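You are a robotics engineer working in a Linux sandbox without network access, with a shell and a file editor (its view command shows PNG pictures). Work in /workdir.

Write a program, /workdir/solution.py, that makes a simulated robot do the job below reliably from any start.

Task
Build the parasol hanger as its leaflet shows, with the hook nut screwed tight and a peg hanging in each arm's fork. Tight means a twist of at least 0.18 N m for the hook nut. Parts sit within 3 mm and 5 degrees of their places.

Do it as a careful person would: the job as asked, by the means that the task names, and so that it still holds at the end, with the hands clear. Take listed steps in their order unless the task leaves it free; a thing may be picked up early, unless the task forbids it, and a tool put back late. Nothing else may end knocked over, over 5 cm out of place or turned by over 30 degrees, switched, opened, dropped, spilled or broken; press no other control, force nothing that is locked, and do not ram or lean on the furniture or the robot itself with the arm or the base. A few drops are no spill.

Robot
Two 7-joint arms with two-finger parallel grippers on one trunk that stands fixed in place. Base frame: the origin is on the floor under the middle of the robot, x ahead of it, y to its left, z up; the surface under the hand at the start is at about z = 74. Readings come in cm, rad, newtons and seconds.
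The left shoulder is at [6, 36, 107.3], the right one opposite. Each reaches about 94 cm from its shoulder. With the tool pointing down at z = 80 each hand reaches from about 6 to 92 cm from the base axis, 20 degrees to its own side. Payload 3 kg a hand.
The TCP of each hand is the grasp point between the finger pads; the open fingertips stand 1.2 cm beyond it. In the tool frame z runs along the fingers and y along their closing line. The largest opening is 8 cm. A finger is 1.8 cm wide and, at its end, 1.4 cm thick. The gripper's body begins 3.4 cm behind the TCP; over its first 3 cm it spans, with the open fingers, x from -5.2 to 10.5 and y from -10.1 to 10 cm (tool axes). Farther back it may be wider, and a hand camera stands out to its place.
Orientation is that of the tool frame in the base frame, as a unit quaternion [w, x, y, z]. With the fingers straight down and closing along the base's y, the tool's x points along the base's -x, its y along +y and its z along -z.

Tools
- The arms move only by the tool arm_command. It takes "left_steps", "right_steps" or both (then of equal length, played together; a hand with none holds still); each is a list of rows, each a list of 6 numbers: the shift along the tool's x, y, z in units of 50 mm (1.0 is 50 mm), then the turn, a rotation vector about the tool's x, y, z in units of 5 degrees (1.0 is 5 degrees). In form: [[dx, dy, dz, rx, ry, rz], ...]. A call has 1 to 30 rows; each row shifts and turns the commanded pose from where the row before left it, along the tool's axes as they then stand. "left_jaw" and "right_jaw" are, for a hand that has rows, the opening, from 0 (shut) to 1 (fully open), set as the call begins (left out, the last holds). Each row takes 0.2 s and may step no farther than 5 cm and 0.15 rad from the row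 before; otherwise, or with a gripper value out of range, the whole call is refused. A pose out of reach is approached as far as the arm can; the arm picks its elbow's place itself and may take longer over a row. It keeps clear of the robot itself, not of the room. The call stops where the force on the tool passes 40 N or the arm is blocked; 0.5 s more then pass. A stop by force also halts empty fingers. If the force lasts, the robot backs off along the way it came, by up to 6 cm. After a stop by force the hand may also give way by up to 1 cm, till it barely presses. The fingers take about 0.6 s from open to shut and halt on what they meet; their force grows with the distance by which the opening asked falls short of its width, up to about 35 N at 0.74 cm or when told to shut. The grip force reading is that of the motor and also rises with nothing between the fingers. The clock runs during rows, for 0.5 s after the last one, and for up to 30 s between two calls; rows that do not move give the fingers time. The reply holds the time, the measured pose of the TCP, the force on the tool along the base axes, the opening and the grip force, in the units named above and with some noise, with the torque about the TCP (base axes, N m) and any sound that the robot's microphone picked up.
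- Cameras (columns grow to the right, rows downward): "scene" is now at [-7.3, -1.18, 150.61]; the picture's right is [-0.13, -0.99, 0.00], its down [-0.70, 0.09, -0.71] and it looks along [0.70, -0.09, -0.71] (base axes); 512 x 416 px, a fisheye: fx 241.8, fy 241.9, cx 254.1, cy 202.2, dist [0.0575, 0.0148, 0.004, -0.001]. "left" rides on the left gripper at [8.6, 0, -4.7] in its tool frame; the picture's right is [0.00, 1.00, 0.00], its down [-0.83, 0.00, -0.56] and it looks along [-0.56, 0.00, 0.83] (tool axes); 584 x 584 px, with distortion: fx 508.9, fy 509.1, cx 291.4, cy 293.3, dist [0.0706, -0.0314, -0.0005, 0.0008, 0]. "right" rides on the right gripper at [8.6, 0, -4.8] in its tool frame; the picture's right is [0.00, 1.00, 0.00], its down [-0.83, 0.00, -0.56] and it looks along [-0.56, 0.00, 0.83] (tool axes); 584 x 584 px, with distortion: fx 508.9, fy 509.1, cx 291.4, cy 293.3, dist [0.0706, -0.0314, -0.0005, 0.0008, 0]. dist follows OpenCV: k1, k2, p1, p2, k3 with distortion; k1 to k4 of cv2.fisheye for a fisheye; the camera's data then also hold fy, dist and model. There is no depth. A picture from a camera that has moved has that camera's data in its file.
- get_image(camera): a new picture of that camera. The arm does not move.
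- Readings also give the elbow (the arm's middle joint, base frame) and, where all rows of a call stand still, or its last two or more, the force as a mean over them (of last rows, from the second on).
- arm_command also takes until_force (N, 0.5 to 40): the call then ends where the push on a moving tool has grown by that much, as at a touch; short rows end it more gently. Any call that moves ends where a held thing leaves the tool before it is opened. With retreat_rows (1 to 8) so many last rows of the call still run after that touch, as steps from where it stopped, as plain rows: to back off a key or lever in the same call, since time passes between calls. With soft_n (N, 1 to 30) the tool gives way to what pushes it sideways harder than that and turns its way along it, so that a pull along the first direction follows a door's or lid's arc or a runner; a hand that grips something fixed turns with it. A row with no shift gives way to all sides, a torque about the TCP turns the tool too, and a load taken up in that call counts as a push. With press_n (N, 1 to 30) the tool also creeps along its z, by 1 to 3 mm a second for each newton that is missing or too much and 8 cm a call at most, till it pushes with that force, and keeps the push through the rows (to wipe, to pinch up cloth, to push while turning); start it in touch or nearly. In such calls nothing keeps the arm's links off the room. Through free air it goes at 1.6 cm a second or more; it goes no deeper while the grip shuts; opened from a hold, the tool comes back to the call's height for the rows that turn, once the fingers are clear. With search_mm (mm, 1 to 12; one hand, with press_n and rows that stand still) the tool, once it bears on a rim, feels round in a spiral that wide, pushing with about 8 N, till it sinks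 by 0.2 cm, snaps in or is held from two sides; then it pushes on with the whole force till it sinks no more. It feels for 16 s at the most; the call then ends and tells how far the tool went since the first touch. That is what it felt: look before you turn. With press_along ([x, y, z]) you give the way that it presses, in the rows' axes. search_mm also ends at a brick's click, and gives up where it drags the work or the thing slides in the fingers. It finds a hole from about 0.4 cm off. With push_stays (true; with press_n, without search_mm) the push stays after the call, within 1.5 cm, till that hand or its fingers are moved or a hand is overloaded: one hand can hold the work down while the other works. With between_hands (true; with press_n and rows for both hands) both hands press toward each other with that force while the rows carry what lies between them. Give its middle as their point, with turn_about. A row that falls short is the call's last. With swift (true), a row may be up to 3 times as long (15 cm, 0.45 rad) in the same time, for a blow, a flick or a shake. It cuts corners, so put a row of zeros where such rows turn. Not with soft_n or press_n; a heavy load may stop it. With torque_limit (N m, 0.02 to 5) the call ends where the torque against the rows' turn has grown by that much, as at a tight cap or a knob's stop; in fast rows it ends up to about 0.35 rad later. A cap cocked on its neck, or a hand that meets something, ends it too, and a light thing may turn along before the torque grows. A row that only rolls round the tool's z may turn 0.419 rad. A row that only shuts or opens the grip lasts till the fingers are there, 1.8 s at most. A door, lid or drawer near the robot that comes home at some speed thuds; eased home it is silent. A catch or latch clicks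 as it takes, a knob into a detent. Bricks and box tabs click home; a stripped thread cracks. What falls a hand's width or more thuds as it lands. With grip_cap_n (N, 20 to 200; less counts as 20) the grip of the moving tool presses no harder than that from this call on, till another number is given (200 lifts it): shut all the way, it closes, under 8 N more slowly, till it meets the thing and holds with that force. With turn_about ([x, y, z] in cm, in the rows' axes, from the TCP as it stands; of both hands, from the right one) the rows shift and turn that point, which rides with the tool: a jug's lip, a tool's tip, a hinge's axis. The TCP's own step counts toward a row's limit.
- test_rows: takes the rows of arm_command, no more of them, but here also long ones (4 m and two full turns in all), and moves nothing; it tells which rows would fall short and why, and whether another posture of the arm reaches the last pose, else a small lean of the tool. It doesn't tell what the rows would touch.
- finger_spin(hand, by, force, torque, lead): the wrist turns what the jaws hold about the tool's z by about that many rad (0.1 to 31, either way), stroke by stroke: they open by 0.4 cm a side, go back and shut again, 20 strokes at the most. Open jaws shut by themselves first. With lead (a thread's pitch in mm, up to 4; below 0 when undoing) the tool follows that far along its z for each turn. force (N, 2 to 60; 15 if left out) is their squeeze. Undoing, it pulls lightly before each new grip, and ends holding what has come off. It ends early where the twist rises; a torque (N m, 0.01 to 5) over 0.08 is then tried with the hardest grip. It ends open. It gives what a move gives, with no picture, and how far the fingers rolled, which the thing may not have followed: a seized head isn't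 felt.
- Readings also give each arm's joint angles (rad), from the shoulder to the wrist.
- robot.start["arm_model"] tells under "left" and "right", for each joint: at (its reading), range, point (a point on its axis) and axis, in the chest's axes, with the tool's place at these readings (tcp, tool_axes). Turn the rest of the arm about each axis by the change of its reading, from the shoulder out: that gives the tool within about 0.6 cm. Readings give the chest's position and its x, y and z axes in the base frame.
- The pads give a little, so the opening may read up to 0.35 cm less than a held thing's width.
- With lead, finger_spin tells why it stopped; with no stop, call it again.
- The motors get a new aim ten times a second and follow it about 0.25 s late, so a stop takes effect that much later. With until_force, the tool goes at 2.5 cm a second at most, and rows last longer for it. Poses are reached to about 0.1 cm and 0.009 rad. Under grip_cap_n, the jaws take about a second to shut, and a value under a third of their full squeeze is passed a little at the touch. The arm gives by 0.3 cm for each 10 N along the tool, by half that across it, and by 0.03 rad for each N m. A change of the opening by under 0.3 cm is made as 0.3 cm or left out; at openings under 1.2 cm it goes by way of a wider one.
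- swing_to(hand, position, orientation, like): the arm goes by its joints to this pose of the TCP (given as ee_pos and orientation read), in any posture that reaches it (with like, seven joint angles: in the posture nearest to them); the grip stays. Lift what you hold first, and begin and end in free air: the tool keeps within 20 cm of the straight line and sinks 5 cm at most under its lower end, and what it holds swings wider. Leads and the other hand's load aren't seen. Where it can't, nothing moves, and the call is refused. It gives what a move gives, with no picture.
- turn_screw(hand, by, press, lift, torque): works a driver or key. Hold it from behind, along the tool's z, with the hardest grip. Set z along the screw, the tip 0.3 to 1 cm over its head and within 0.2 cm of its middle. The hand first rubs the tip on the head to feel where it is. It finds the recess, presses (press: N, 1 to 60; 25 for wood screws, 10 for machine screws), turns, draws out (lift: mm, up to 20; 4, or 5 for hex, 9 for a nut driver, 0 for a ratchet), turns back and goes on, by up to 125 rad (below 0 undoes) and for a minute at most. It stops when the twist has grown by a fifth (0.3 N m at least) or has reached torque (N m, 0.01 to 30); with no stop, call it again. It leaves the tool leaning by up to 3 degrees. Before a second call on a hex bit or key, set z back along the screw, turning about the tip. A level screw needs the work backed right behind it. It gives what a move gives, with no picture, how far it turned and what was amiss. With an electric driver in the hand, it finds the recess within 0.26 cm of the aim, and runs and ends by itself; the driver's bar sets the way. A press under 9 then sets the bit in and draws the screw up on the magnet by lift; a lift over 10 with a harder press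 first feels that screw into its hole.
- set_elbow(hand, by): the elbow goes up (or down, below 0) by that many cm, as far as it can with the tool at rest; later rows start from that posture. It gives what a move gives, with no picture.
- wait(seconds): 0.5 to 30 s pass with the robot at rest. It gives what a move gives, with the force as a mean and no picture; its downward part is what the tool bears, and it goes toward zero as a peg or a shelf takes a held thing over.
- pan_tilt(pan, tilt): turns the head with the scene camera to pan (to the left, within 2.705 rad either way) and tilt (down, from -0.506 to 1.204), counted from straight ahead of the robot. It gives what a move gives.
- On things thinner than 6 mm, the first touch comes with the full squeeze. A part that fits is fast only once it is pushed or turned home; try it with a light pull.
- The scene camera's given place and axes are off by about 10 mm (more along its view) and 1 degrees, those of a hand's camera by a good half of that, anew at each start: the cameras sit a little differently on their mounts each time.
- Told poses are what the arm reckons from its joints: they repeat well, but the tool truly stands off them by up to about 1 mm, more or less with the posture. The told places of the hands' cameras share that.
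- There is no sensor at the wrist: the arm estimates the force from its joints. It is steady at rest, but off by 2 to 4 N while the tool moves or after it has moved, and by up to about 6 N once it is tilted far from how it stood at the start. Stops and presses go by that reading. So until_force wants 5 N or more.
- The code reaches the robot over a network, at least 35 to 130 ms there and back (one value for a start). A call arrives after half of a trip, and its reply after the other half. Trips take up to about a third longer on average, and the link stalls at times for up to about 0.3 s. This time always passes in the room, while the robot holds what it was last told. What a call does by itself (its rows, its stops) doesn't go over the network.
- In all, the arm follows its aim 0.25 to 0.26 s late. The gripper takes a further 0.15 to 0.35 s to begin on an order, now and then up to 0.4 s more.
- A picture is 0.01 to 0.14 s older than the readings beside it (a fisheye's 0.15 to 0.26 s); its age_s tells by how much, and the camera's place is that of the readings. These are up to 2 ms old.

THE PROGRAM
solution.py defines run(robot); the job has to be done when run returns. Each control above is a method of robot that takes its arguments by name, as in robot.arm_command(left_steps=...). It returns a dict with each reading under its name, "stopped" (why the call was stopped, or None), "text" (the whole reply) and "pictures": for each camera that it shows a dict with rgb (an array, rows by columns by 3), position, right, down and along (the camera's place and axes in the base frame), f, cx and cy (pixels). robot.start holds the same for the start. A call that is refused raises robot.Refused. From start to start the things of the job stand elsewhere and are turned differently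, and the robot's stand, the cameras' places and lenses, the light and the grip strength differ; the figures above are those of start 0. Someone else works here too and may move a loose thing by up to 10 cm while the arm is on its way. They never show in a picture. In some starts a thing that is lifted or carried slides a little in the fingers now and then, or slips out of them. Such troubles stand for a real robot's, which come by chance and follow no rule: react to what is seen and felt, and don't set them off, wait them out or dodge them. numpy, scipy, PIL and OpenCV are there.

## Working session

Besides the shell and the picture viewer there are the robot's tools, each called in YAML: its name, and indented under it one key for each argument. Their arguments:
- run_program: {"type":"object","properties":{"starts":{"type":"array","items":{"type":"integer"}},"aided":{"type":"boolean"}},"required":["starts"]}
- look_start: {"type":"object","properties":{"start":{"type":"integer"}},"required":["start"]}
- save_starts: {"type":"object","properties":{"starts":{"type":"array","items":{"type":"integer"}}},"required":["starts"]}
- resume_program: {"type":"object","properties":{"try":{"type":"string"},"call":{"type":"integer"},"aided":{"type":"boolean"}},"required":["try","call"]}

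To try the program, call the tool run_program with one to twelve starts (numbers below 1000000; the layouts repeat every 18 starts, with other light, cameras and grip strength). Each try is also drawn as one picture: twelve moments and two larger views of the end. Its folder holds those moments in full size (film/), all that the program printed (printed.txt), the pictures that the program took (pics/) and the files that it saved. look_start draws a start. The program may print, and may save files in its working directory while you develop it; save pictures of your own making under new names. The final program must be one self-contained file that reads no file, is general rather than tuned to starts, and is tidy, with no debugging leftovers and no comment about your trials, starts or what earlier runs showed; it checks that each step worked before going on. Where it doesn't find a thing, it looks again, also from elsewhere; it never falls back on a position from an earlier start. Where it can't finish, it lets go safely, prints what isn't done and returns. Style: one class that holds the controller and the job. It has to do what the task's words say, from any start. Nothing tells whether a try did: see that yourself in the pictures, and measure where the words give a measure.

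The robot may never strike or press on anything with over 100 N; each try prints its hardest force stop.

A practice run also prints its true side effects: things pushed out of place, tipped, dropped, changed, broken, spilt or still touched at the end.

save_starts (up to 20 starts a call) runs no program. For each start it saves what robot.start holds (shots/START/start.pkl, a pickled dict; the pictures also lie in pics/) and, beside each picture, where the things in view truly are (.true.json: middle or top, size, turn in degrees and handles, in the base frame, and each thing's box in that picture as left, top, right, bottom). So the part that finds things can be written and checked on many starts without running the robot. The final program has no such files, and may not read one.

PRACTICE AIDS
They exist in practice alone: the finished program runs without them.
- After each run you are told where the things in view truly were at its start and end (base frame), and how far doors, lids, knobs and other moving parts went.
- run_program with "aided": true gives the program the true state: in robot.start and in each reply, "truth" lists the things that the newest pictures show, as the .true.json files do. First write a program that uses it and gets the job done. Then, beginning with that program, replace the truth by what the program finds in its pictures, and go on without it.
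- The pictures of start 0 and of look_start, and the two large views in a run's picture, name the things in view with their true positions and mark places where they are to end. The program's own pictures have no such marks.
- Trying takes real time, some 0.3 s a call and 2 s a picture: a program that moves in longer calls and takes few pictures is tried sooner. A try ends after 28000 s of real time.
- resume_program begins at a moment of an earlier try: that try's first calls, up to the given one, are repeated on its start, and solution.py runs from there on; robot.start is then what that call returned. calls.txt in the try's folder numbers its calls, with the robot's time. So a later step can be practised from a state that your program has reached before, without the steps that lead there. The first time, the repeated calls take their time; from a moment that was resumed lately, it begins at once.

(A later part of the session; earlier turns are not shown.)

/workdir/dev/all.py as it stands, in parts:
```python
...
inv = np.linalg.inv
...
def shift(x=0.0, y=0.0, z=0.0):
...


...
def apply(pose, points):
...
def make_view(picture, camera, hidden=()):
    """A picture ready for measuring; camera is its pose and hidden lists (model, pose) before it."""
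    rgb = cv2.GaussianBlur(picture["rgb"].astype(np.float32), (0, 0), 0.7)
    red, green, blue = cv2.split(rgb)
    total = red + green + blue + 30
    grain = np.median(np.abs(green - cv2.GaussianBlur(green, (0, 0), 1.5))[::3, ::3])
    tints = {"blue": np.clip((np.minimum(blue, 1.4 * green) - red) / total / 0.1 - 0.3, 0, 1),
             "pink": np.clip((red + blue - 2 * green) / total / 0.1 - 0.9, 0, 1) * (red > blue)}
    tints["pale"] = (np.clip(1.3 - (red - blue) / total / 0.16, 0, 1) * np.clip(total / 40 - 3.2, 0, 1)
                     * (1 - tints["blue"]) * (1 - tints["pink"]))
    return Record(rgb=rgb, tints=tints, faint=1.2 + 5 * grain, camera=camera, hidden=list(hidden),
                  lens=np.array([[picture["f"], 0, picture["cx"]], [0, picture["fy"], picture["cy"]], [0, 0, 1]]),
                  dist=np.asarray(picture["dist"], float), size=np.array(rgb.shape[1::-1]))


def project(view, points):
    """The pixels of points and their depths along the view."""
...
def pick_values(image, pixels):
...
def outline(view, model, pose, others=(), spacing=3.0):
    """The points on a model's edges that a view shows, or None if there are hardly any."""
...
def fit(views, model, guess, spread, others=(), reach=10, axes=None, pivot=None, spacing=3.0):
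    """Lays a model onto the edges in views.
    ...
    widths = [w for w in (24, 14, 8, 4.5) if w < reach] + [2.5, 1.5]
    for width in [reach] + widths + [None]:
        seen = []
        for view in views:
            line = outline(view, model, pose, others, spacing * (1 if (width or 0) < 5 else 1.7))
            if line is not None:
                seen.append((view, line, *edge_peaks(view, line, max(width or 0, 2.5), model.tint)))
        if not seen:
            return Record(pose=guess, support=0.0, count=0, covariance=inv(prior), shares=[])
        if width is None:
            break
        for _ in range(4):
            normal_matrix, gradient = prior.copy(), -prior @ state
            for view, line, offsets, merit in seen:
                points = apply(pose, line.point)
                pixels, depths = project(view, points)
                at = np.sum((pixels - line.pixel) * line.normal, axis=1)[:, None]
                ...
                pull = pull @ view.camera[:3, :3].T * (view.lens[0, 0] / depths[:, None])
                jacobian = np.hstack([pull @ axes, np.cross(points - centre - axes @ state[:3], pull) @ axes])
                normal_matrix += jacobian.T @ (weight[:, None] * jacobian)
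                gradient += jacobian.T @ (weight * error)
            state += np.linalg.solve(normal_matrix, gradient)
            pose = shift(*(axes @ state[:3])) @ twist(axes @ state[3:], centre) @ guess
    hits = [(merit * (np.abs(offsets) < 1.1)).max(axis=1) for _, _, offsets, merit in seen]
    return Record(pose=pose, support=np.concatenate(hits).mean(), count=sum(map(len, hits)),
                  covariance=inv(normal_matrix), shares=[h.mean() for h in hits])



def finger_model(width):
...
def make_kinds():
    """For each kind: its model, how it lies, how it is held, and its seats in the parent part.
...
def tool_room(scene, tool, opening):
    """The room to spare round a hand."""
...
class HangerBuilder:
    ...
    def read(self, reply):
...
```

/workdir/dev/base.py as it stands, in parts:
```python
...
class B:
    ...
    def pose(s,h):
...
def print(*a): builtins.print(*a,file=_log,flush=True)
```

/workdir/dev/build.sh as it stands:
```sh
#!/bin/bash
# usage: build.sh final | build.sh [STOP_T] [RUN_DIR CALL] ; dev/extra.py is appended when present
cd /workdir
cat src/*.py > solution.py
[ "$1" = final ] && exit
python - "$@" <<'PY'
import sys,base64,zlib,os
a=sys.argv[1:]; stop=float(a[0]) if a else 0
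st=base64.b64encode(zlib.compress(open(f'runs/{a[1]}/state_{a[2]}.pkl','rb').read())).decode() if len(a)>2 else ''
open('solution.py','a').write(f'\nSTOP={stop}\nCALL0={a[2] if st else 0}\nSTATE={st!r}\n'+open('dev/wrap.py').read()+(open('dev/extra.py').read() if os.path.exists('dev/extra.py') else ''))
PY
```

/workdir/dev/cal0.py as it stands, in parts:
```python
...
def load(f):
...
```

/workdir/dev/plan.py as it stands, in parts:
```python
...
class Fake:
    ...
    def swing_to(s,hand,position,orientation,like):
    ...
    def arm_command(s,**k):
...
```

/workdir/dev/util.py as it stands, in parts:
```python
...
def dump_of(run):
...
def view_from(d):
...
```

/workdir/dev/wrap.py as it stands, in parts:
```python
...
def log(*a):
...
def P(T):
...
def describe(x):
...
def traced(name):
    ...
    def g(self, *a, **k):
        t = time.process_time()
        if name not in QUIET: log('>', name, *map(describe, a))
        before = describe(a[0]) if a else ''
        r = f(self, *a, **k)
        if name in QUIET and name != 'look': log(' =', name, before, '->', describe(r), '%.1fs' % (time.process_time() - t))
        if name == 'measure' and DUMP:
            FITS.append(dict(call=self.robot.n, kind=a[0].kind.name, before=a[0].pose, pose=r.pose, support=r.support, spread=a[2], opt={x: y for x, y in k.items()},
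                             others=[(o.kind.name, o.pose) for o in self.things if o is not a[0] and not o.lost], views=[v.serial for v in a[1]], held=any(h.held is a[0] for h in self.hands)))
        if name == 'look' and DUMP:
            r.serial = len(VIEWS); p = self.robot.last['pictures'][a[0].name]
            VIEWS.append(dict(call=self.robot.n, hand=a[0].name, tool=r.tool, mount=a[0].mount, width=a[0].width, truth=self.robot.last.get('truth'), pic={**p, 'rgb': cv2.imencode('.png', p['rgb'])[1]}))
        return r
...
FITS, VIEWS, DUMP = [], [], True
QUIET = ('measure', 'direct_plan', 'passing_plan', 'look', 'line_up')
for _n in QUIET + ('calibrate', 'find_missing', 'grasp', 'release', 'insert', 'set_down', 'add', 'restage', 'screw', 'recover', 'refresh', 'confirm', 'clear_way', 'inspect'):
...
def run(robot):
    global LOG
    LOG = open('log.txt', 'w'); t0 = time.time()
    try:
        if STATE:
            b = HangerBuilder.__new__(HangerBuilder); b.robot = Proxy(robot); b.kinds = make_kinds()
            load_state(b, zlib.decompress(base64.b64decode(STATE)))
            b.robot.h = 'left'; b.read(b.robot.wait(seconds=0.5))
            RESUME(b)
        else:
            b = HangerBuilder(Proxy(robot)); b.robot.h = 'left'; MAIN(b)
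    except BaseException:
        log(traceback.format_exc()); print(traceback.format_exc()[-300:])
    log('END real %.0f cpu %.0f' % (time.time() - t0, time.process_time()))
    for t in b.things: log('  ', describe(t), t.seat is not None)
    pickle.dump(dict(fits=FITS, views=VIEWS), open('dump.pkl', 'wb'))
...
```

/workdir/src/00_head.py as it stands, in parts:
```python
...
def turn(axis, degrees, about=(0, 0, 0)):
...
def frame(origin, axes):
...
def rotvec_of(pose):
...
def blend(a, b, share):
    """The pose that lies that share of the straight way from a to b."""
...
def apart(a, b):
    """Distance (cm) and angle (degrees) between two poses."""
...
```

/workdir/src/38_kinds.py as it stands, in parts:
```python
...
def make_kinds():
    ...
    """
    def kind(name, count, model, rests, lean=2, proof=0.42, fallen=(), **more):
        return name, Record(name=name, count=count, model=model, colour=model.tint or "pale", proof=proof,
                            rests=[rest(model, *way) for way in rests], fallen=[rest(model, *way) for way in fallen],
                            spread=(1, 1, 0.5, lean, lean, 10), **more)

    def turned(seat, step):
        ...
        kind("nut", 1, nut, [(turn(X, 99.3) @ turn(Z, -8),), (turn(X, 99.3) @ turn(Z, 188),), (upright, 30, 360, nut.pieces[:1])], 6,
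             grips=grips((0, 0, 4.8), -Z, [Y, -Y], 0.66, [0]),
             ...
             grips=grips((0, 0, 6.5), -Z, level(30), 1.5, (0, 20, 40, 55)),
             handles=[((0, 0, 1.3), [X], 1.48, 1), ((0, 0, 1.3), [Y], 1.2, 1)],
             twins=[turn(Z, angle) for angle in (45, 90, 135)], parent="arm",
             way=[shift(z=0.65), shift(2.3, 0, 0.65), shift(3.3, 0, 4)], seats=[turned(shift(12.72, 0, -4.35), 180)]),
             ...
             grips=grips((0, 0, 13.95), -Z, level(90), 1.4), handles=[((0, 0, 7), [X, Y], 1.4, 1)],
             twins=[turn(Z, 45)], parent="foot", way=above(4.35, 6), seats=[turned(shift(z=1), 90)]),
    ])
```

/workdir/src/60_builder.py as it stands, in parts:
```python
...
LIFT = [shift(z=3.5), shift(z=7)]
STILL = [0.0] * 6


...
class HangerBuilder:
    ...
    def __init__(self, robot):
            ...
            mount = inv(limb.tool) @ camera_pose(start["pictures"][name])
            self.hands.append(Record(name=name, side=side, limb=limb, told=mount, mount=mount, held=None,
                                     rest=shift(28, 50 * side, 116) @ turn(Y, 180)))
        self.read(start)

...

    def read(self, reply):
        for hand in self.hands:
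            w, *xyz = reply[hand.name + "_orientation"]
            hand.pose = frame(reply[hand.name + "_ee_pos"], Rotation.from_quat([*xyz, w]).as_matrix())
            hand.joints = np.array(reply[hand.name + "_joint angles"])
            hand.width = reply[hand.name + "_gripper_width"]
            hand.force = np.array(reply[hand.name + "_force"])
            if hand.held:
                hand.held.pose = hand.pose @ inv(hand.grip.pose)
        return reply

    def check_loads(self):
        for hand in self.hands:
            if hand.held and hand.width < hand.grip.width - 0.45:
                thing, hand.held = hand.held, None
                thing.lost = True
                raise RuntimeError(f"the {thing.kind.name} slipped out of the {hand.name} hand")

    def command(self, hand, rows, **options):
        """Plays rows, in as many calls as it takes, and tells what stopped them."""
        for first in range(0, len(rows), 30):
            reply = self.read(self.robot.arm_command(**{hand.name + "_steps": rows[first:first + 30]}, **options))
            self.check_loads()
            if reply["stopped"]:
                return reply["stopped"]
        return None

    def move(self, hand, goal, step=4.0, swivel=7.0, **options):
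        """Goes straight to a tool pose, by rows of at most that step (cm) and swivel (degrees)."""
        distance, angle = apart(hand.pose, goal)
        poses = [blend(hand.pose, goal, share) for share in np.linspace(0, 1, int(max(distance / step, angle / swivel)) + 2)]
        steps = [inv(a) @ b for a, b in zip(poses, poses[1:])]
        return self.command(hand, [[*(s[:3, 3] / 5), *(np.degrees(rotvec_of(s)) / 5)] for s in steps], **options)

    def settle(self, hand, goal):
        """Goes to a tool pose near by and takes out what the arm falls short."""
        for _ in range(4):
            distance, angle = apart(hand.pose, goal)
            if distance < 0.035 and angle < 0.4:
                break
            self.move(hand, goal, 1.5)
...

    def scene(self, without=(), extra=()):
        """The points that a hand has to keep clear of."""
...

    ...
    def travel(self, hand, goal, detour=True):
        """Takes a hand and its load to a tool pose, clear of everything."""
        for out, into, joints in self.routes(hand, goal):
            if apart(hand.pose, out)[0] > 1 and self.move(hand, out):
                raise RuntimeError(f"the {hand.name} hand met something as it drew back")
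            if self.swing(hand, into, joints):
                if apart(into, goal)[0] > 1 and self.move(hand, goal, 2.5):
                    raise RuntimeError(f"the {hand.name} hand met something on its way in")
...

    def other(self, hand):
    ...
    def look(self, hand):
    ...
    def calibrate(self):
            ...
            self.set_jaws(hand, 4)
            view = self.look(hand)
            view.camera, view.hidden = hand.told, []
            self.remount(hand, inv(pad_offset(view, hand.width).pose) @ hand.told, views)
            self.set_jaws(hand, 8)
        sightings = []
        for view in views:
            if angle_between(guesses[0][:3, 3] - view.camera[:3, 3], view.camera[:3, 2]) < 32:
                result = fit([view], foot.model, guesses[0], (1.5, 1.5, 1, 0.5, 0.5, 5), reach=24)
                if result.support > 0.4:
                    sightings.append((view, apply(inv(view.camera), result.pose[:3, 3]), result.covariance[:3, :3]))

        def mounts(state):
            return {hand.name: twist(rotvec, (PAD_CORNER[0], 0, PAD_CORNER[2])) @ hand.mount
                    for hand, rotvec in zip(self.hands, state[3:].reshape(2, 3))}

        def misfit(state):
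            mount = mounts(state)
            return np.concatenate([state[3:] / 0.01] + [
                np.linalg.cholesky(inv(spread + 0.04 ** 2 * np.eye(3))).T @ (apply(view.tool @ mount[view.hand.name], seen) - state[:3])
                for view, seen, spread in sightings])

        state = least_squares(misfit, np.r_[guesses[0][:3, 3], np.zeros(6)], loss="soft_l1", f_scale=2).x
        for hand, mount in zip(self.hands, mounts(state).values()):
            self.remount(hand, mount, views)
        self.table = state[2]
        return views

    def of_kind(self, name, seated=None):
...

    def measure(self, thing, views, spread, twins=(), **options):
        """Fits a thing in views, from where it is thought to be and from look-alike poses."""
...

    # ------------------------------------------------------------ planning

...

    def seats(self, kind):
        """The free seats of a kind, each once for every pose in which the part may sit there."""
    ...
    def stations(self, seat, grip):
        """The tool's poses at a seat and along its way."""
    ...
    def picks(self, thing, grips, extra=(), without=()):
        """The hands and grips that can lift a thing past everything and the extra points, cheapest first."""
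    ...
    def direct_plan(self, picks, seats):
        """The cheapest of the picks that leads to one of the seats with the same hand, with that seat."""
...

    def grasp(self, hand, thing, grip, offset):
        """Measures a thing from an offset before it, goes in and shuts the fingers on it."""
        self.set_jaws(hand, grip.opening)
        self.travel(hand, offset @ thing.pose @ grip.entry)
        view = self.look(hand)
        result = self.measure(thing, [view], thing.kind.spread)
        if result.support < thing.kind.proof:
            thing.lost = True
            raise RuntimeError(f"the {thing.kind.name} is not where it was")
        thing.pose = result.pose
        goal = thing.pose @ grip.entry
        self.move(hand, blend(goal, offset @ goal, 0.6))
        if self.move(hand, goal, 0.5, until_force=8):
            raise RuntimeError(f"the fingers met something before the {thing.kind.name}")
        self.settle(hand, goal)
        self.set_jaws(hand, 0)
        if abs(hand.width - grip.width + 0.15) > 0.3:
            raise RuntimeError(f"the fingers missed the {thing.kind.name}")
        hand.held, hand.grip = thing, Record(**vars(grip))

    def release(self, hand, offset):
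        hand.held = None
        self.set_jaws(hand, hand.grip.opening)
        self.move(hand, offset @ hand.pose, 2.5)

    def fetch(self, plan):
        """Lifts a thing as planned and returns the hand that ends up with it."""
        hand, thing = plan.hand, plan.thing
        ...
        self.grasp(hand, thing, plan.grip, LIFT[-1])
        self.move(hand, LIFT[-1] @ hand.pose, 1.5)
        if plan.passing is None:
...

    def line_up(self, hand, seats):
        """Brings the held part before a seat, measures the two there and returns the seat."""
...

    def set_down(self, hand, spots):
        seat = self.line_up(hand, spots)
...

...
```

run_program:
  starts: [0]
  aided: true

```text
start 0: the program ran to its end; ended at 193 s after 165 calls; force stops 0; side effects: none; picture: runs/013_start0/film.png
truly, at the start (base frame, cm): parasol post middle [81.0, 14.7, 83.1], turned 162.0 degrees; parasol hub middle [91.7, 27.9, 75.2], turned 66.0 degrees; locking disc middle [71.0, 12.8, 74.4], turned -88.0 degrees; parasol arm middle [45.0, -9.4, 75.1], turned 142.0 degrees; hanging peg middle [77.4, -18.1, 78.6], turned -119.0 degrees; parasol arm middle [56.5, 20.6, 75.9], turned 89.0 degrees; hanging peg middle [75.3, -21.7, 78.6], turned -119.0 degrees; parasol arm middle [70.1, 14.5, 76.2], turned -73.0 degrees; hanging peg middle [73.3, -25.4, 78.6], turned -119.0 degrees; parasol arm middle [45.7, 6.3, 75.1], turned -73.0 degrees; hanging peg middle [71.3, -29.1, 78.6], turned -119.0 degrees; parasol arm middle [33.6, -19.1, 75.1], turned -98.0 degrees; hanging peg middle [81.2, -20.2, 78.6], turned -119.0 degrees; parasol arm middle [69.3, -51.9, 75.1], turned -62.0 degrees; hanging peg middle [79.2, -23.9, 78.6], turned -119.0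 degrees; parasol arm middle [41.7, -27.9, 75.1], turned 56.0 degrees
truly, at the end (base frame, cm): parasol post middle [81.0, 14.7, 83.1], turned 162.0 degrees; parasol hub middle [91.7, 27.9, 75.2], turned 66.0 degrees; locking disc middle [71.0, 12.8, 74.4], turned -88.0 degrees; parasol arm middle [45.0, -9.4, 75.1], turned 142.0 degrees; hanging peg middle [77.4, -18.1, 78.6], turned -119.0 degrees; parasol arm middle [56.5, 20.6, 75.9], turned 89.0 degrees; hanging peg middle [75.3, -21.7, 78.6], turned -119.0 degrees; parasol arm middle [70.1, 14.5, 76.2], turned -73.0 degrees; hanging peg middle [73.3, -25.4, 78.6], turned -119.0 degrees; parasol arm middle [45.7, 6.3, 75.1], turned -73.0 degrees; hanging peg middle [71.3, -29.1, 78.6], turned -119.0 degrees; parasol arm middle [33.6, -19.1, 75.1], turned -98.0 degrees; hanging peg middle [81.2, -20.2, 78.6], turned -119.0 degrees; parasol arm middle [69.3, -51.9, 75.1], turned -62.0 degrees; hanging peg middle [79.2, -23.9, 78.6], turned -119.0 degrees; parasol arm middle [41.7, -27.9, 75.1], turned 56.0 degrees
```

```bash
cd /workdir; cat > dev/t.py <<'E'
exec(open('/workdir/dev/util.py').read())
o=pickle.load(open('runs/013_start0/out.pkl','rb'))
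R=Rotation.from_quat([0.3827,0.9239,0,0]).as_matrix(); c=np.zeros(3); line=[]
for tag,t,p,q,j,F in o:
    if tag[0]=='step':
        c[tag[1]]+=tag[2]*.03
    e=R.T@(np.array(p)-[62,8,95])-c
    if tag[0]=='step': line.append('%.0f,%.0f,%.0f'%tuple(e*100))
    else:
        if line: print(' '.join(line)); line=[]
        print(tag,(e*100).round(),np.degrees((Rotation.from_quat([*q[1:],q[0]])*Rotation.from_matrix(R).inv()).as_rotvec()).round(1),F)
E
python dev/t.py
```

```text
swing [-6. -3.  1.] [ 0.   0.1 -0. ] [-0.3, 0.7, -1.0]
wait [-6. -4. -3.] [ 0.1 -0.  -0. ] [-0.6, -0.1, -1.4]
-9,-4,-3 -2,3,-4 2,1,-5 -1,1,-4 -4,1,-4 -8,1,-4 0,-1,0 -3,-1,0 0,-1,0 3,-1,0 6,-1,0 -1,4,-1 2,4,-1 -1,-4,-1 3,-3,-1 -1,2,-1 2,2,-2 5,2,-1 3,-5,-1 6,-5,-1 -3,1,-2 0,1,-3 3,1,-3 -5,1,-1 -5,2,-4 1,-7,-3 -4,-5,0 -7,-5,0 2,1,-1 -0,2,0 -3,2,0 -6,2,0
wait [-6.  2.  0.] [ 0.1 -0.  -0. ] [-1.0, -0.4, -1.8]
-6,-1,0 2,2,-1 2,-1,-1 2,-4,-1 2,-7,-1 -1,5,-1 0,2,-2 -1,-1,-2 0,2,-2 -1,5,-2 0,8,-2 2,-6,0 2,-3,0 2,0,0 2,3,0 -8,1,-1 1,2,-1 1,6,2 1,9,1 -6,1,0 1,-3,2 1,0,2 1,3,2 -1,1,1 -1,-2,1 3,1,1 3,-2,1 3,-5,1 -4,1,5 1,2,3 1,-1,3 1,-4,3
wait [ 1. -4.  3.] [ 0.1 -0.  -0. ] [-0.4, -0.2, -1.6]
1,-4,0 1,-4,-3 2,-1,4 1,-1,0 1,-1,-3 1,-1,-6 2,-1,4 2,-1,-0 2,-1,3 2,-1,6 -0,-1,-2 -0,-1,2 -0,-1,5 1,-2,-3 1,-1,1 1,-1,4 1,-1,7 3,-1,-1 4,-1,3 4,-1,6 -0,-3,-4 1,-4,-0 1,-4,3 2,-1,-4 1,-1,3 1,-1,-1 1,-1,-4 1,-1,-7 1,-1,2 1,-1,-2 1,-1,-5 4,-2,4
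wait [ 3. -1.  3.] [ 0.1 -0.  -0. ] [-1.1, 1.5, -1.1]
back [0. 1. 0.] [ 0.1 -0.  -0. ] [0.1, 0.4, -0.5]
wait [1. 1. 2.] [ 0.1 -0.  -0. ] [0.0, 0.3, -0.4]
wait [1. 1. 2.] [ 0.1 -0.  -0. ] [0.0, 0.4, -0.4]
back [-1. -9. -3.] [ 0.  0. -0.] [0.5, 0.6, -1.5]
wait [ 1. -8. -1.] [ 0.1 -0.  -0. ] [0.6, 0.5, -1.1]
wait [ 1. -8. -1.] [ 0.1 -0.  -0. ] [0.6, 0.8, -1.2]
back [1. 3. 1.] [ 0.1 -0.  -0. ] [0.0, -0.6, -1.8]
wait [-2. -4. -1.] [ 0.1 -0.  -0. ] [-0.2, -1.1, -1.6]
wait [-2. -4. -2.] [ 0.1 -0.  -0. ] [-0.3, -1.2, -1.6]
back [ 2. -1.  1.] [ 0.1 -0.1 -0. ] [0.3, -1.0, -1.2]
wait [ 1. -0. -1.] [ 0.1 -0.  -0. ] [0.9, -1.0, -0.7]
wait [ 1. -0. -1.] [ 0.1 -0.  -0. ] [1.0, -1.0, -0.7]
back [-6. -7. -1.] [ 0.1 -0.  -0. ] [0.3, -0.2, 0.2]
wait [-6. -6. -1.] [ 0.1 -0.  -0. ] [0.3, -0.2, 0.1]
wait [-6. -6. -1.] [ 0.1 -0.  -0. ] [0.2, -0.1, 0.2]
back [-2. -6.  4.] [ 0.1 -0.  -0. ] [-0.2, 1.1, -1.7]
wait [-3. -8.  4.] [ 0.1 -0.  -0. ] [-0.2, 1.1, -1.7]
wait [-4. -8.  4.] [ 0.1 -0.  -0. ] [-0.2, 1.2, -1.6]
back [-1. -3.  5.] [ 0.1 -0.  -0. ] [-0.5, -0.2, -0.3]
wait [-4. -5.  3.] [ 0.1 -0.  -0. ] [-0.3, -0.8, -0.3]
wait [-4. -5.  3.] [ 0.1 -0.  -0. ] [-0.3, -1.0, -0.2]
back [-0. -1.  1.] [ 0.1 -0.  -0. ] [-1.9, -0.8, -1.0]
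wait [-0. -1.  1.] [ 0.1 -0.  -0. ] [-1.9, -0.8, -0.9]
wait [-0. -1.  1.] [ 0.1 -0.  -0. ] [-1.9, -0.8, -1.1]
down [-4. -4. -2.] [ 0.1 -0.  -0. ] [-0.2, -2.8, -0.3]
wait [-4. -3. -5.] [ 0.1 -0.  -0. ] [-0.3, -2.7, -0.2]
down [-1.  0.  2.] [ 0.1 -0.  -0. ] [0.1, 0.5, -1.3]
wait [-1.  0.  1.] [ 0.1 -0.  -0. ] [0.0, 0.4, -1.3]
down [-1. -3.  0.] [ 0.1 -0.  -0. ] [-0.5, -0.7, -0.9]
wait [-2. -2.  1.] [ 0.1 -0.  -0. ] [-0.4, -0.5, -0.9]
down [-3. -1. -6.] [ 0.1 -0.  -0. ] [-0.6, -0.5, -1.1]
wait [-4. -1. -8.] [ 0.1 -0.  -0. ] [-0.5, -0.5, -1.0]
down [-3. -3.  0.] [ 0.1 -0.  -0. ] [-0.4, -0.1, -1.7]
wait [-4. -3. -2.] [ 0.1 -0.  -0. ] [-0.4, -0.1, -1.8]
down [ 0.  4. -7.] [ 0.1 -0.  -0. ] [-0.9, 0.0, -2.2]
wait [ 0.  4. -9.] [ 0.1 -0.  -0. ] [-0.9, 0.1, -2.1]
down [ 5.  4. -2.] [ 0.1 -0.  -0. ] [-0.3, 0.2, -1.9]
wait [ 5.  4. -4.] [ 0.1 -0.  -0. ] [-0.4, 0.1, -1.7]
down [ 1. -1. -1.] [ 0.1 -0.  -0. ] [0.3, -0.5, -0.9]
wait [ 1. -1. -2.] [ 0.1 -0.  -0. ] [0.3, -0.7, -1.0]
```

```bash
cd /workdir
python - <<'E'
import re
p='/workdir/src/30_vision.py'; s=open(p).read()
s=s.replace('''    return Record(rgb=rgb, tints=tints, faint=1.2 + 5 * grain, camera=camera, hidden=list(hidden),''','''    return Record(rgb=rgb, tints=tints, faint=1.2 + 5 * grain, camera=camera, hidden=list(hidden),''')
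s=s.replace('''                  covariance=inv(normal_matrix), shares=[h.mean() for h in hits])


''','''                  covariance=inv(normal_matrix))


def doubled(x, y):
    """Directions with their angles doubled, so that opposite ones agree and crossing ones cancel."""
    return np.stack([x * x - y * y, 2 * x * y], axis=-1)


def alignments(view, model, guess, others, reach):
    """The guess, shifted across a view by up to reach (cm) to where its outline runs along edges."""
    line = outline(view, model, guess, others, 8)
    if line is None:
        return []
    dx, dy = cv2.Sobel(view.rgb, -1, 1, 0) / 4, cv2.Sobel(view.rgb, -1, 0, 1) / 4
    edges = cv2.GaussianBlur(doubled(dx, dy).sum(axis=2), (0, 0), 1.5)
    edges /= cv2.GaussianBlur((dx * dx + dy * dy).sum(axis=2), (0, 0), 1.5)[..., None] + (2 * view.faint) ** 2
    if model.tint:
        edges *= cv2.dilate(view.tints[model.tint], np.ones((9, 9)))[..., None]
    scale = view.lens[0, 0] / np.mean(project(view, apply(guess, line.point))[1])
    steps = np.arange(-reach * scale, reach * scale, 2)
    shifts = np.stack(np.meshgrid(steps, steps), axis=-1)
    score = sum(pick_values(edges, pixel + shifts) @ way for pixel, way in zip(line.pixel, doubled(*line.normal.T)))
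    peaks = score == cv2.dilate(score, np.ones((7, 7)))
    return [shift(*(view.camera[:3, :2] @ offset / scale)) @ guess for offset in shifts[peaks][np.argsort(-score[peaks])[:3]]]

''')
s=s.replace(", covariance=inv(prior), shares=[])",", covariance=inv(prior))")
open(p,'w').write(s)
E
grep -n "shares" src/*.py dev/*.py | grep -v all.py | head
cat > dev/t.py <<'E'
exec(open('/workdir/dev/util.py').read())
K=make_kinds()
for run in ('012_start17','012_start10'):
  d=dump_of(run)
  for f in d['fits']:
    if f['held']: continue
    v=view_from(d['views'][f['views'][0]]); m=K[f['kind']].model; oth=[(K[k].model,T) for k,T in f['others']]
    t=time.time(); g=alignments(v,m,f['before'],oth,1.2); t=time.time()-t
    sp=f['spread'] if f['spread'][2]>.2 else (.5,.5,.3,1.5,1.5,3)
    rs=[fit([v],m,x,sp,oth,reach=8) for x in g]
    print(f['call'],f['kind'],'old %.2f'%f['support'],'%.2fs'%t,' | '.join('%.2f %s'%(r.support,np.r_[r.pose[:3,3],Rotation.from_matrix(r.pose[:3,:3]).as_euler('xyz',True)].round(2)) for r in rs[:1]),[round(r.support,2) for r in rs[1:]])
E
python dev/t.py
```

```text
dev/m_arm.py:14:r=fit(V,M,T,[.3,.3,.3,1,1,2],reach=14); print(r.pose[:3,3],r.support,np.round(r.shares,2))
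dev/m_arm.py:24:M=foot(P); r=fit(V,M,shift(61,-4,74),[.3,.3,.3,1,1,2],reach=14); print(r.pose[:3,3],r.support,np.round(r.shares,2))
dev/m_hub.py:23:t=time.time(); r=fit(V,M,shift(46,1.3,74)@turn(Z,-1),[.3,.3,.3,1,1,2],reach=14); print(time.time()-t,r.pose[:3,3],r.support,r.shares)
dev/m_rest.py:16:M=post(P); r=fit(V,M,shift(70.4,7.7,74)@turn(Z,153),[.3,.3,.03,.1,.1,2],reach=8); print(r.pose[:3,3],r.support,np.round(r.shares,2))
dev/m_rest.py:22:M=disc(P); r=fit(V,M,shift(73.9,-4.6,74),[.3,.3,.03,.1,.1,.1],reach=8); print(r.pose[:3,3],r.support,np.round(r.shares,2))
dev/m_rest.py:31:M=peg(P); r=fit(V,M,shift(65.5,-32.2,74.8)@turn(Z,-108),[.3,.3,.03,.1,.1,1],reach=8); print(r.pose[:3,3],r.support,np.round(r.shares,2))
51 post old 0.71 0.09s 0.71 [63.54 32.29 74.1   0.01  0.06 -4.03] [np.float32(0.14), np.float32(0.07)]
67 foot old 0.74 0.07s 0.74 [65.91 -3.88 74.14  0.11 -0.02  0.24] [np.float32(0.17)]
83 hub old 0.69 0.10s 0.69 [79.27 20.06 74.17  0.03  0.07 -6.24] [np.float32(0.17), np.float32(0.17)]
97 post old 0.80 0.07s 0.81 [ 65.9   -3.93  75.34   0.05   0.08 179.83] [np.float32(0.19), np.float32(0.13)]
113 arm old 0.90 0.07s 0.90 [ 44.7  -23.13  74.24   0.1    0.45 170.81] [np.float32(0.04), np.float32(0.03)]
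129 hub old 0.65 0.19s 0.65 [65.97 -4.   89.13  0.01 -0.1  89.92] [np.float32(0.13), np.float32(0.13)]
145 arm old 0.80 0.07s 0.81 [ 39.39 -12.71  74.22  -0.51   0.59   0.95] [np.float32(0.51), np.float32(0.18)]
161 hub old 0.12 0.14s 0.67 [66.27 -4.   89.06  2.04  0.67 90.47] [np.float32(0.14), np.float32(0.13)]
51 post old 0.82 0.07s 0.82 [73.04 24.55 73.96 -0.1   0.11 48.35] [np.float32(0.25), np.float32(0.21)]
67 foot old 0.88 0.07s 0.88 [61.13  5.87 73.99  0.1  -0.03 89.93] []
80 hub old 0.75 0.10s 0.75 [37.22 18.5  74.12  0.08  0.07 -0.63] [np.float32(0.22), np.float32(0.19)]
96 post old 0.85 0.07s 0.86 [ 60.92   5.98  75.27  -0.02  -0.2  -90.33] [np.float32(0.29), np.float32(0.1)]
112 arm old 0.84 0.07s 0.84 [30.52 33.36 74.23 -0.18  0.33  9.85] [np.float32(0.63), np.float32(0.54)]
128 hub old 0.73 0.16s 0.73 [60.91  6.01 89.15  0.11 -0.19 -0.63] [np.float32(0.1), np.float32(0.17)]
140 arm old 0.92 0.07s 0.92 [ 44.71  -9.3   74.86   0.05  -0.05 -67.36] [np.float32(0.61), np.float32(0.61)]
157 hub old 0.75 0.15s 0.77 [61.05  5.84 89.03  1.83  1.82 -0.53] [np.float32(0.15), np.float32(0.18)]
```

```bash
cd /workdir; python - <<'E'
p='/workdir/src/60_builder.py'; s=open(p).read()
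def sub(a,b,new):
    global s
    i=s.index(a); j=s.index(b,i); s=s[:i]+new+s[j:]
s=s.replace('STILL = [0.0] * 6\n','')
s=s.replace("told=mount, mount=mount, held=None,\n","told=mount, mount=mount, held=None, aim=np.eye(4),\n")
sub('    def read(self, reply):','    def scene(self','''    def read(self, reply):
        """Takes in the readings and tells what stopped the call.

        A hand's aim is its commanded pose, which the hand follows but for a little sticking.
        """
        for hand in self.hands:
            w, *xyz = reply[hand.name + "_orientation"]
            hand.pose = frame(reply[hand.name + "_ee_pos"], Rotation.from_quat([*xyz, w]).as_matrix())
            hand.joints = np.array(reply[hand.name + "_joint angles"])
            hand.width = reply[hand.name + "_gripper_width"]
            hand.force = np.array(reply[hand.name + "_force"])
            if reply.get("stopped") or not close(hand.aim, hand.pose, 0.6, 3):
                hand.aim = hand.pose
            if hand.held:
                hand.held.pose = hand.pose @ inv(hand.grip.pose)
        for hand in self.hands:
            if hand.held and hand.width < hand.grip.width - 0.45:
                thing, hand.held = hand.held, None
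                self.lose(thing, f"slipped out of the {hand.name} hand")
        return reply.get("stopped")

    def lose(self, thing, how):
        thing.lost = True
        raise RuntimeError(f"the {thing.kind.name} {how}")

    def move(self, hand, goal, step=4.0, swivel=7.0, **options):
        """Goes straight to a tool pose, by rows of about that step (cm) and swivel (degrees); tells if it got there."""
        distance, angle = apart(hand.aim, goal)
        count = min(int(max(distance / step, angle / swivel)) + 1, 30)
        poses = [blend(hand.aim, goal, k / count) for k in range(count + 1)]
        steps = [inv(a) @ b for a, b in zip(poses, poses[1:])]
        rows = [[*(s[:3, 3] / 5), *(np.degrees(rotvec_of(s)) / 5)] for s in steps]
        hand.aim = goal
        self.read(self.robot.arm_command(**{hand.name + "_steps": rows}, **options))
        return hand.aim is goal

    def set_jaws(self, hand, opening):
        self.move(hand, hand.aim, **{hand.name + "_jaw": opening / 8})

    def swing(self, hand, tool, joints):
        """Goes to a pose by the joints and tells whether the robot agreed to."""
        *xyz, w = Rotation.from_matrix(tool[:3, :3]).as_quat()
        try:
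            reply = self.robot.swing_to(hand=hand.name, position=list(tool[:3, 3]), orientation=[w, *xyz], like=list(joints))
        except self.robot.Refused:
            return False
        hand.aim = tool
        if self.read(reply):
            raise RuntimeError(f"the {hand.name} arm was stopped on its way: {reply['stopped']}")
        return True

''')
s=s.replace("if apart(hand.pose, out)[0] > 1 and self.move(hand, out):","if apart(hand.pose, out)[0] > 1 and not self.move(hand, out):")
s=s.replace("if apart(into, goal)[0] > 1 and self.move(hand, goal, 2.5):","if apart(into, goal)[0] > 1 and not self.move(hand, goal, 2.5):")
sub('    def measure(self, thing','    # ------------------------------------------------------------ planning','''    def models(self, without):
        return [(thing.kind.model, thing.pose) for thing in self.things if thing is not without and not thing.lost]

    def put(self, thing, pose):
        """Notes a thing's new pose, and those of the parts that sit in it."""
        thing.pose = pose
        for part in self.things:
            if part.seat and part.seat.parent is thing:
                self.put(part, pose @ part.seat.offset)

    def measure(self, thing, view, spread, twins=()):
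        """Fits a thing in a view, from where it is thought to be and from look-alike poses."""
        model, others = thing.kind.model, self.models(thing)
        best = fit([view], model, thing.pose, spread, others, reach=14)
        for twin in [np.eye(4), *twins]:
            for guess in alignments(view, model, thing.pose @ twin, others, 1.5):
                result = fit([view], model, guess, spread, others)
                if result.support > best.support + 0.04:
                    best = result
        return best

    def measure_load(self, hand, view):
        """Finds how the held thing lies between the fingers, where it may have slid or swung."""
        thing, best = hand.held, None
        for dx, dz, angle in sorted(product((0, -0.5, 0.5), (0, 0.5), (0, -10, 10, -22, 22)), key=np.count_nonzero):
            guess = hand.pose @ shift(dx, 0, dz) @ turn(Y, angle) @ inv(hand.grip.pose)
            result = fit([view], thing.kind.model, guess, (0.3, 0.07, 0.3, 1, 6, 2), self.models(thing), 24, hand.pose, hand.grip.pose[:3, 3])
            if not best or result.support > best.support + 0.04:
                best = result
            if best.support > 0.6:
                break
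        if best.support > thing.kind.proof:
            thing.pose, hand.grip.pose = best.pose, inv(best.pose) @ hand.pose
        return best

''')
sub('    def grasp(self','    def fetch(self','''    def grasp(self, hand, thing, grip, offset):
        """Measures a thing from an offset before it, goes in and shuts the fingers on it."""
        self.set_jaws(hand, grip.opening)
        self.travel(hand, offset @ thing.pose @ grip.entry)
        result = self.measure(thing, self.look(hand), thing.kind.spread, thing.kind.twins)
        if result.support < thing.kind.proof:
            self.lose(thing, "is not where it was")
        planned, goal, thing.pose = thing.pose @ grip.entry, result.pose @ grip.entry, result.pose
        if not close(planned, goal, 1.5, 10) or tool_room(self.scene([thing]), goal, grip.opening) < -0.3:
            raise RuntimeError(f"the {thing.kind.name} needs another grip than was planned")
        self.move(hand, blend(goal, offset @ goal, 0.6))
        self.move(hand, goal, 0.5, until_force=8)
        if close(hand.pose, goal, 0.4, 3):
            self.set_jaws(hand, 0)
            if abs(hand.width - grip.width + 0.1) < 0.3:
                hand.held, hand.grip = thing, Record(**vars(grip))
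                return
            self.set_jaws(hand, grip.opening)
        self.move(hand, offset @ goal, 2.5)
        self.lose(thing, "was missed by the fingers")

    def release(self, hand, offset):
        hand.held = None
        self.set_jaws(hand, hand.grip.opening)
        self.move(hand, offset @ hand.aim, 2.5)

''')
s=s.replace("self.move(hand, LIFT[-1] @ hand.pose, 1.5)","self.move(hand, LIFT[-1] @ hand.aim, 1.5)")
sub('''        view = self.look(hand)
        result = self.measure(thing, [view], (0.3''','    def set_down(self','''        view = self.look(hand)
        self.measure_load(hand, view)
        if seat.parent.kind:
            result = self.measure(seat.parent, view, (0.5, 0.5, 0.2, 1.5, 1.5, 3))
            if result.support < seat.parent.kind.proof:
                self.lose(seat.parent, "is not where it was")
            self.put(seat.parent, result.pose)
        return seat

    def insert(self, hand, seats):
        """Puts the held part into one of the seats; where it snags, draws it back and lines it up anew."""
        thing = hand.held
        for _ in range(4):
            seat = self.line_up(hand, seats)
            home, *way = self.stations(seat, hand.grip)
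            if all(self.move(hand, station, 0.4, until_force=8) for station in way[-2::-1]):
                self.move(hand, shift(z=-thing.kind.push) @ home, 0.2, until_force=8)
            self.measure_load(hand, self.look(hand))
            if close(thing.pose, seat.parent.pose @ seat.offset, 0.35, 5):
                thing.seat = seat
                self.release(hand, shift(z=5))
                return
            for station in way:
                self.move(hand, station, 0.5)
        raise RuntimeError(f"the {thing.kind.name} does not go in")

''')
open(p,'w').write(s)

p='/workdir/src/00_head.py'; s=open(p).read()
s=s.rstrip('\n')+'''


def close(a, b, distance, angle):
    """Whether two poses lie within that distance (cm) and angle (degrees) of each other."""
    return np.all(np.less(apart(a, b), (distance, angle)))


'''
open(p,'w').write(s)
p='/workdir/src/38_kinds.py'; s=open(p).read()
s=s.replace("def kind(name, count, model, rests, lean=2, proof=0.42, fallen=(), **more):","def kind(name, count, model, rests, lean=2, proof=0.42, fallen=(), push=0.1, **more):")
s=s.replace("proof=proof,\n","proof=proof, push=push,\n")
s=s.replace('''twins=[turn(Z, angle) for angle in (45, 90, 135)], parent="arm",''','''twins=[turn(Z, angle) for angle in (45, 90, 135)], parent="arm", push=-0.1,''')
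s=s.replace("seats=[turned(shift(z=1), 90)]","seats=[turned(shift(z=1.15), 90)]")
open(p,'w').write(s)

p='/workdir/dev/wrap.py'; s=open(p).read()
s=s.replace("if name == 'measure' and DUMP:\n            FITS.append(dict(call=self.robot.n, kind=a[0].kind.name, before=a[0].pose, pose=r.pose, support=r.support, spread=a[2], opt={x: y for x, y in k.items()},\n                             others=[(o.kind.name, o.pose) for o in self.things if o is not a[0] and not o.lost], views=[v.serial for v in a[1]], held=any(h.held is a[0] for h in self.hands)))",
"if name in ('measure', 'measure_load') and DUMP:\n            FITS.append(dict(call=self.robot.n, kind=th.kind.name, before=pose0, pose=r.pose, support=r.support, spread=a[2] if name == 'measure' else None,\n                             others=[(o.kind.name, o.pose) for o in self.things if o is not th and not o.lost], views=[a[1].serial], held=name != 'measure'))")
s=s.replace("        before = describe(a[0]) if a else ''\n","        th = a[0].held if name == 'measure_load' else a[0] if a else ''\n        before, pose0 = describe(th), getattr(th, 'pose', None)\n")
s=s.replace("QUIET = ('measure',","QUIET = ('measure', 'measure_load',")
s=s.replace("b.robot.h = 'left'; b.read(","b.robot.h = 'left'\n            for h in b.hands: h.aim = getattr(h, 'aim', np.eye(4))\n            b.read(")
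open(p,'w').write(s)
E
cat > dev/extra.py <<'E'
def RESUME(b):
    kind=b.kinds['arm']; seats=b.seats(kind)
    plan=b.direct_plan([p for t in b.of_kind('arm',False) for p in b.picks(t,kind.grips)],seats)
    hand=b.fetch(plan); thing=hand.held
    for dx,dy,mode in ((0,0,0),(.12,0,0),(-.12,0,0),(0,.12,0),(0,-.12,0),(.25,0,0),(0,.25,0),(-.25,0,0),(.25,0.1,1),(0,-.3,1)):
        log('=== TEST',dx,dy,mode)
        seat=b.line_up(hand,seats)
        off=Record(**{**vars(seat),'offset':seat.offset@shift(dx,dy)})
        home,*way=b.stations(off,hand.grip)
        b.move(hand,way[0],0.4,until_force=8)
        if mode==0:
            b.move(hand,shift(z=1.2)@home,0.2,until_force=8)
        else:
            b.read(b.robot.arm_command(**{hand.name+'_steps':[[0]*6]*3},press_n=6,search_mm=4)); hand.aim=hand.pose
        v=b.look(hand); g0=hand.grip.pose; b.measure_load(hand,v); r=b.measure(seat.parent,v,(0.5, 0.5, 0.2, 1.5, 1.5, 3))
        log('=== RESULT rel',P(inv(r.pose@seat.offset)@thing.pose),'slid',P(inv(g0)@hand.grip.pose))
        for st in way: b.move(hand,st,0.5)
E
dev/build.sh 0 012_start10 135
```

```text
(no output)
```

resume_program:
  try: "runs/012_start10"
  call: 135
  aided: true

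```text
start 10: the program ran to its end; ended at 419 s after 120 calls; force stops 0; side effects: pa arm7 is still touched; picture: runs/014_start10/film.png
truly, at the start (base frame, cm): parasol post middle [73.0, 24.6, 83.1], turned -42.0 degrees; parasol hub middle [37.3, 18.5, 75.2], turned -90.0 degrees; locking disc middle [76.2, 6.1, 74.4], turned 83.0 degrees; parasol arm middle [37.6, 34.6, 75.1], turned 10.0 degrees; hanging peg middle [68.2, -17.9, 78.6], turned -71.0 degrees; parasol arm middle [45.5, 27.8, 75.4], turned -178.0 degrees; hanging peg middle [69.6, -21.9, 78.6], turned -71.0 degrees; parasol arm middle [82.2, 31.5, 75.1], turned 15.0 degrees; hanging peg middle [70.9, -25.8, 78.6], turned -71.0 degrees; parasol arm middle [37.2, 3.8, 75.1], turned -100.0 degrees; hanging peg middle [72.3, -29.8, 78.6], turned -71.0 degrees; parasol arm middle [42.9, 6.4, 75.1], turned -96.0 degrees; hanging peg middle [72.4, -16.5, 78.6], turned -71.0 degrees; parasol arm middle [47.2, -24.3, 75.9], turned 111.0 degrees; hanging peg middle [73.7, -20.4, 78.6], turned -71.0 degrees; parasol arm middle [47.4, -15.9, 75.9], turned -67.0 degrees
truly, at the end (base frame, cm): parasol post middle [61.0, 5.9, 84.3], turned -179.0 degrees; parasol hub middle [61.0, 5.9, 90.3], turned -89.0 degrees; parasol arm middle [67.2, -0.1, 90.1], turned -44.0 degrees; hanging peg middle [68.2, -17.9, 78.6], turned -71.0 degrees; parasol arm middle [45.5, 27.8, 75.4], turned -178.0 degrees; hanging peg middle [69.6, -21.9, 78.6], turned -71.0 degrees; parasol arm middle [82.2, 31.5, 75.1], turned 15.0 degrees; hanging peg middle [70.9, -25.8, 78.6], turned -71.0 degrees; parasol arm middle [37.2, 3.8, 75.1], turned -100.0 degrees; hanging peg middle [72.3,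 -29.8, 78.6], turned -71.0 degrees; parasol arm middle [42.9, 6.4, 75.1], turned -96.0 degrees; hanging peg middle [72.4, -16.5, 78.6], turned -71.0 degrees; parasol arm middle [47.2, -24.3, 75.9], turned 110.0 degrees; hanging peg middle [73.7, -20.4, 78.6], turned -71.0 degrees; parasol arm middle [52.5, 5.5, 93.5], turned -178.0 degrees; hanging peg middle [75.1, -24.4, 78.6], turned -71.0 degrees
```

```bash
cd /workdir; grep -E "===|until_force|search|measure hub|Trace|Error" runs/014_start10/log.txt | cut -c1-330 | sed 's/sd \[.*//' | awk '/measure hub/{ $0=" hub " substr($0,index($0,"fit")) }1'
```

```text
   #143 244.8 arm_c l 9 {'until_force': 8} [46.21, -13.07, 76.94] F [0.2, 0.2, 1.9] Tz -0.08 w 2.38   
=== TEST 0 0 0
 hub fit[61.06 5.83 89.06|1.8 1.8 -0.5] sup 0.77 n1405 
   #151 256.3 arm_c l 4 {'until_force': 8} [65.2, 9.51, 93.87] F [-1.3, -0.8, 1.4] Tz -0.02 w 0.51   
   #152 258.1 arm_c l 6 {'until_force': 8} [65.07, 9.61, 92.68] F [0.8, -0.5, 1.0] Tz -0.1 w 0.51   
 hub fit[60.99 5.79 89.05|1.8 1.7 -0.0] sup 0.78 n1495 
=== RESULT rel [-0.04 0.00 1.25|0.1 1.0 -0.6] slid [-0.01 -0.01 -0.07|-0.0 -1.0 0.1]
=== TEST 0.12 0 0
 hub fit[61.23 5.76 89.06|1.9 2.2 0.0] sup 0.78 n1339 
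   #162 274.0 arm_c l 3 {'until_force': 8} [55.79, 5.62, 94.08] F [-0.6, -1.4, 2.2] Tz -0.07 w 0.51   
   #163 275.9 arm_c l 6 {'until_force': 8} [55.69, 5.7, 92.86] F [0.4, -0.2, 0.8] Tz -0.08 w 0.51   
 hub fit[61.26 5.73 89.04|2.5 2.2 0.3] sup 0.79 n1449 
=== RESULT rel [-0.03 0.02 1.23|0.7 1.5 -0.5] slid [-0.00 -0.01 -0.08|-0.1 -1.1 0.1]
=== TEST -0.12 0 0
 hub fit[61.22 5.74 89.05|2.5 2.2 0.3] sup 0.78 n1395 
   #173 286.6 arm_c l 3 {'until_force': 8} [56.0, 5.56, 93.97] F [-0.2, -0.1, 2.6] Tz -0.04 w 0.51   
   #174 288.6 arm_c l 6 {'until_force': 8} [55.95, 5.58, 93.25] F [-1.8, 0.3, 7.4] Tz -0.01 w 0.55   
 hub fit[61.34 5.73 88.99|1.1 0.8 0.2] sup 0.81 n1469 
=== RESULT rel [-0.32 0.12 2.08|-0.6 3.7 -0.1] slid [0.05 0.00 0.04|0.3 -4.4 -0.0]
=== TEST 0 0.12 0
 hub fit[61.31 5.72 89.04|2.5 1.8 0.3] sup 0.78 n1381 
   #184 299.2 arm_c l 3 {'until_force': 8} [55.95, 5.41, 93.87] F [0.0, -0.8, 1.6] Tz -0.02 w 0.51   
   #185 301.2 arm_c l 6 {'until_force': 8} [55.94, 5.4, 93.36] F [0.5, -0.9, 1.3] Tz -0.06 w 0.55 stopped in row 6 (left hand): the force on the tool changed by as much as was asked; the commanded pose now lies on the row's line, as far along as the tool got stopped in row 6 (left hand): the force on the tool changed by as much 
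 hub fit[61.36 5.71 88.97|1.1 1.0 2.7] sup 0.80 n1500 
=== RESULT rel [-0.22 0.17 2.00|-1.3 1.5 -2.1] slid [-0.01 -0.00 -0.02|-0.2 -1.9 0.1]
=== TEST 0 -0.12 0
 hub fit[61.34 5.70 88.99|1.1 1.0 2.6] sup 0.79 n1403 
   #195 312.0 arm_c l 3 {'until_force': 8} [55.96, 5.51, 93.77] F [0.2, -1.7, 0.8] Tz 0.02 w 0.51   
   #196 313.9 arm_c l 6 {'until_force': 8} [55.86, 5.55, 92.67] F [-0.4, 0.1, 1.4] Tz -0.04 w 0.51   
 hub fit[61.40 5.71 89.01|2.2 1.3 0.8] sup 0.76 n1550 
=== RESULT rel [-0.06 -0.02 1.23|1.3 1.6 2.1] slid [-0.02 -0.00 -0.08|0.0 -1.3 0.0]
=== TEST 0.25 0 0
 hub fit[61.31 5.74 89.04|2.1 2.1 1.0] sup 0.76 n1392 
   #206 324.6 arm_c l 3 {'until_force': 8} [55.72, 5.47, 93.9] F [0.7, 0.3, 1.0] Tz -0.08 w 0.51   
   #207 326.5 arm_c l 6 {'until_force': 8} [55.74, 5.56, 92.81] F [-0.4, 0.1, 1.8] Tz 0.03 w 0.51   
 hub fit[61.28 5.73 89.01|2.1 1.7 1.1] sup 0.76 n1536 
=== RESULT rel [-0.02 0.03 1.26|0.1 1.0 -0.0] slid [-0.02 -0.00 -0.08|0.1 -1.4 0.1]
=== TEST 0 0.25 0
 hub fit[61.23 5.75 89.04|2.1 1.6 1.0] sup 0.76 n1458 
   #217 337.7 arm_c l 4 {'until_force': 8} [55.97, 5.22, 93.9] F [-1.1, -1.9, 1.7] Tz -0.05 w 0.51   
   #218 339.5 arm_c l 6 {'until_force': 8} [55.89, 5.3, 93.48] F [-0.8, -0.4, 3.0] Tz 0.03 w 0.55 stopped in row 6 (left hand): the force on the tool changed by as much as was asked; the commanded pose now lies on the row's line, as far along as the tool got stopped in row 6 (left hand): the force on the tool changed by as much 
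 hub fit[61.33 5.70 89.01|1.3 -1.1 0.1] sup 0.76 n1510 
=== RESULT rel [-0.21 0.33 2.05|-0.6 -2.1 0.8] slid [-0.00 -0.00 -0.01|0.1 -0.4 0.0]
=== TEST -0.25 0 0
 hub fit[61.19 5.73 89.03|2.6 0.9 0.0] sup 0.76 n1454 
   #228 350.1 arm_c l 3 {'until_force': 8} [56.06, 5.55, 93.78] F [-1.2, -0.8, 1.5] Tz -0.02 w 0.51   
   #229 352.2 arm_c l 6 {'until_force': 8} [56.06, 5.57, 93.36] F [-0.8, 0.5, 1.5] Tz -0.04 w 0.55 stopped in row 6 (left hand): the force on the tool changed by as much as was asked; the commanded pose now lies on the row's line, as far along as the tool got stopped in row 6 (left hand): the force on the tool changed by as much
 hub fit[61.23 5.71 88.97|1.1 0.5 -0.0] sup 0.77 n1538 
=== RESULT rel [-0.37 0.16 2.07|-0.7 1.2 -0.0] slid [0.02 0.01 -0.02|0.4 -1.4 0.0]
=== TEST 0.25 0.1 1
 hub fit[61.32 5.72 89.04|2.7 1.4 0.1] sup 0.77 n1380 
   #239 362.6 arm_c l 3 {'until_force': 8} [55.74, 5.43, 93.89] F [-0.4, -0.9, 0.2] Tz 0.03 w 0.55   
   #240 382.6 arm_c l 3 {'press_n': 6, 'search_mm': 4} [55.31, 5.24, 91.31] F [1.9, 1.8, 8.5] Tz 0.05 w 0.55  the left tool went since the first touch: [-0.12, -0.33, -0.15] 
 hub fit[60.94 5.58 89.28|1.5 1.2 1.7] sup 0.18 n1737 
=== RESULT rel [0.19 -0.08 -0.39|-1.4 0.7 2.2] slid [0.00 -0.00 0.00|0.0 0.0 0.0]
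=== TEST 0 -0.3 1
 hub fit[61.24 5.72 88.99|1.0 0.5 2.8] sup 0.80 n1467 
   #250 394.7 arm_c l 3 {'until_force': 8} [55.86, 5.7, 93.78] F [-0.2, -0.8, 1.3] Tz -0.12 w 0.55   
   #251 413.7 arm_c l 3 {'press_n': 6, 'search_mm': 4} [55.33, 5.82, 91.26] F [-1.3, 0.0, 6.4] Tz 0.06 w 0.55  the left tool went since the first touch: [-0.15, 0.14, -0.12] 
 hub fit[60.97 5.90 89.16|1.1 -0.5 0.7] sup 0.22 n1710 
=== RESULT rel [0.11 -0.06 -0.71|0.4 0.1 2.4] slid [-0.00 -0.05 -0.50|0.0 -0.3 -0.1]
```

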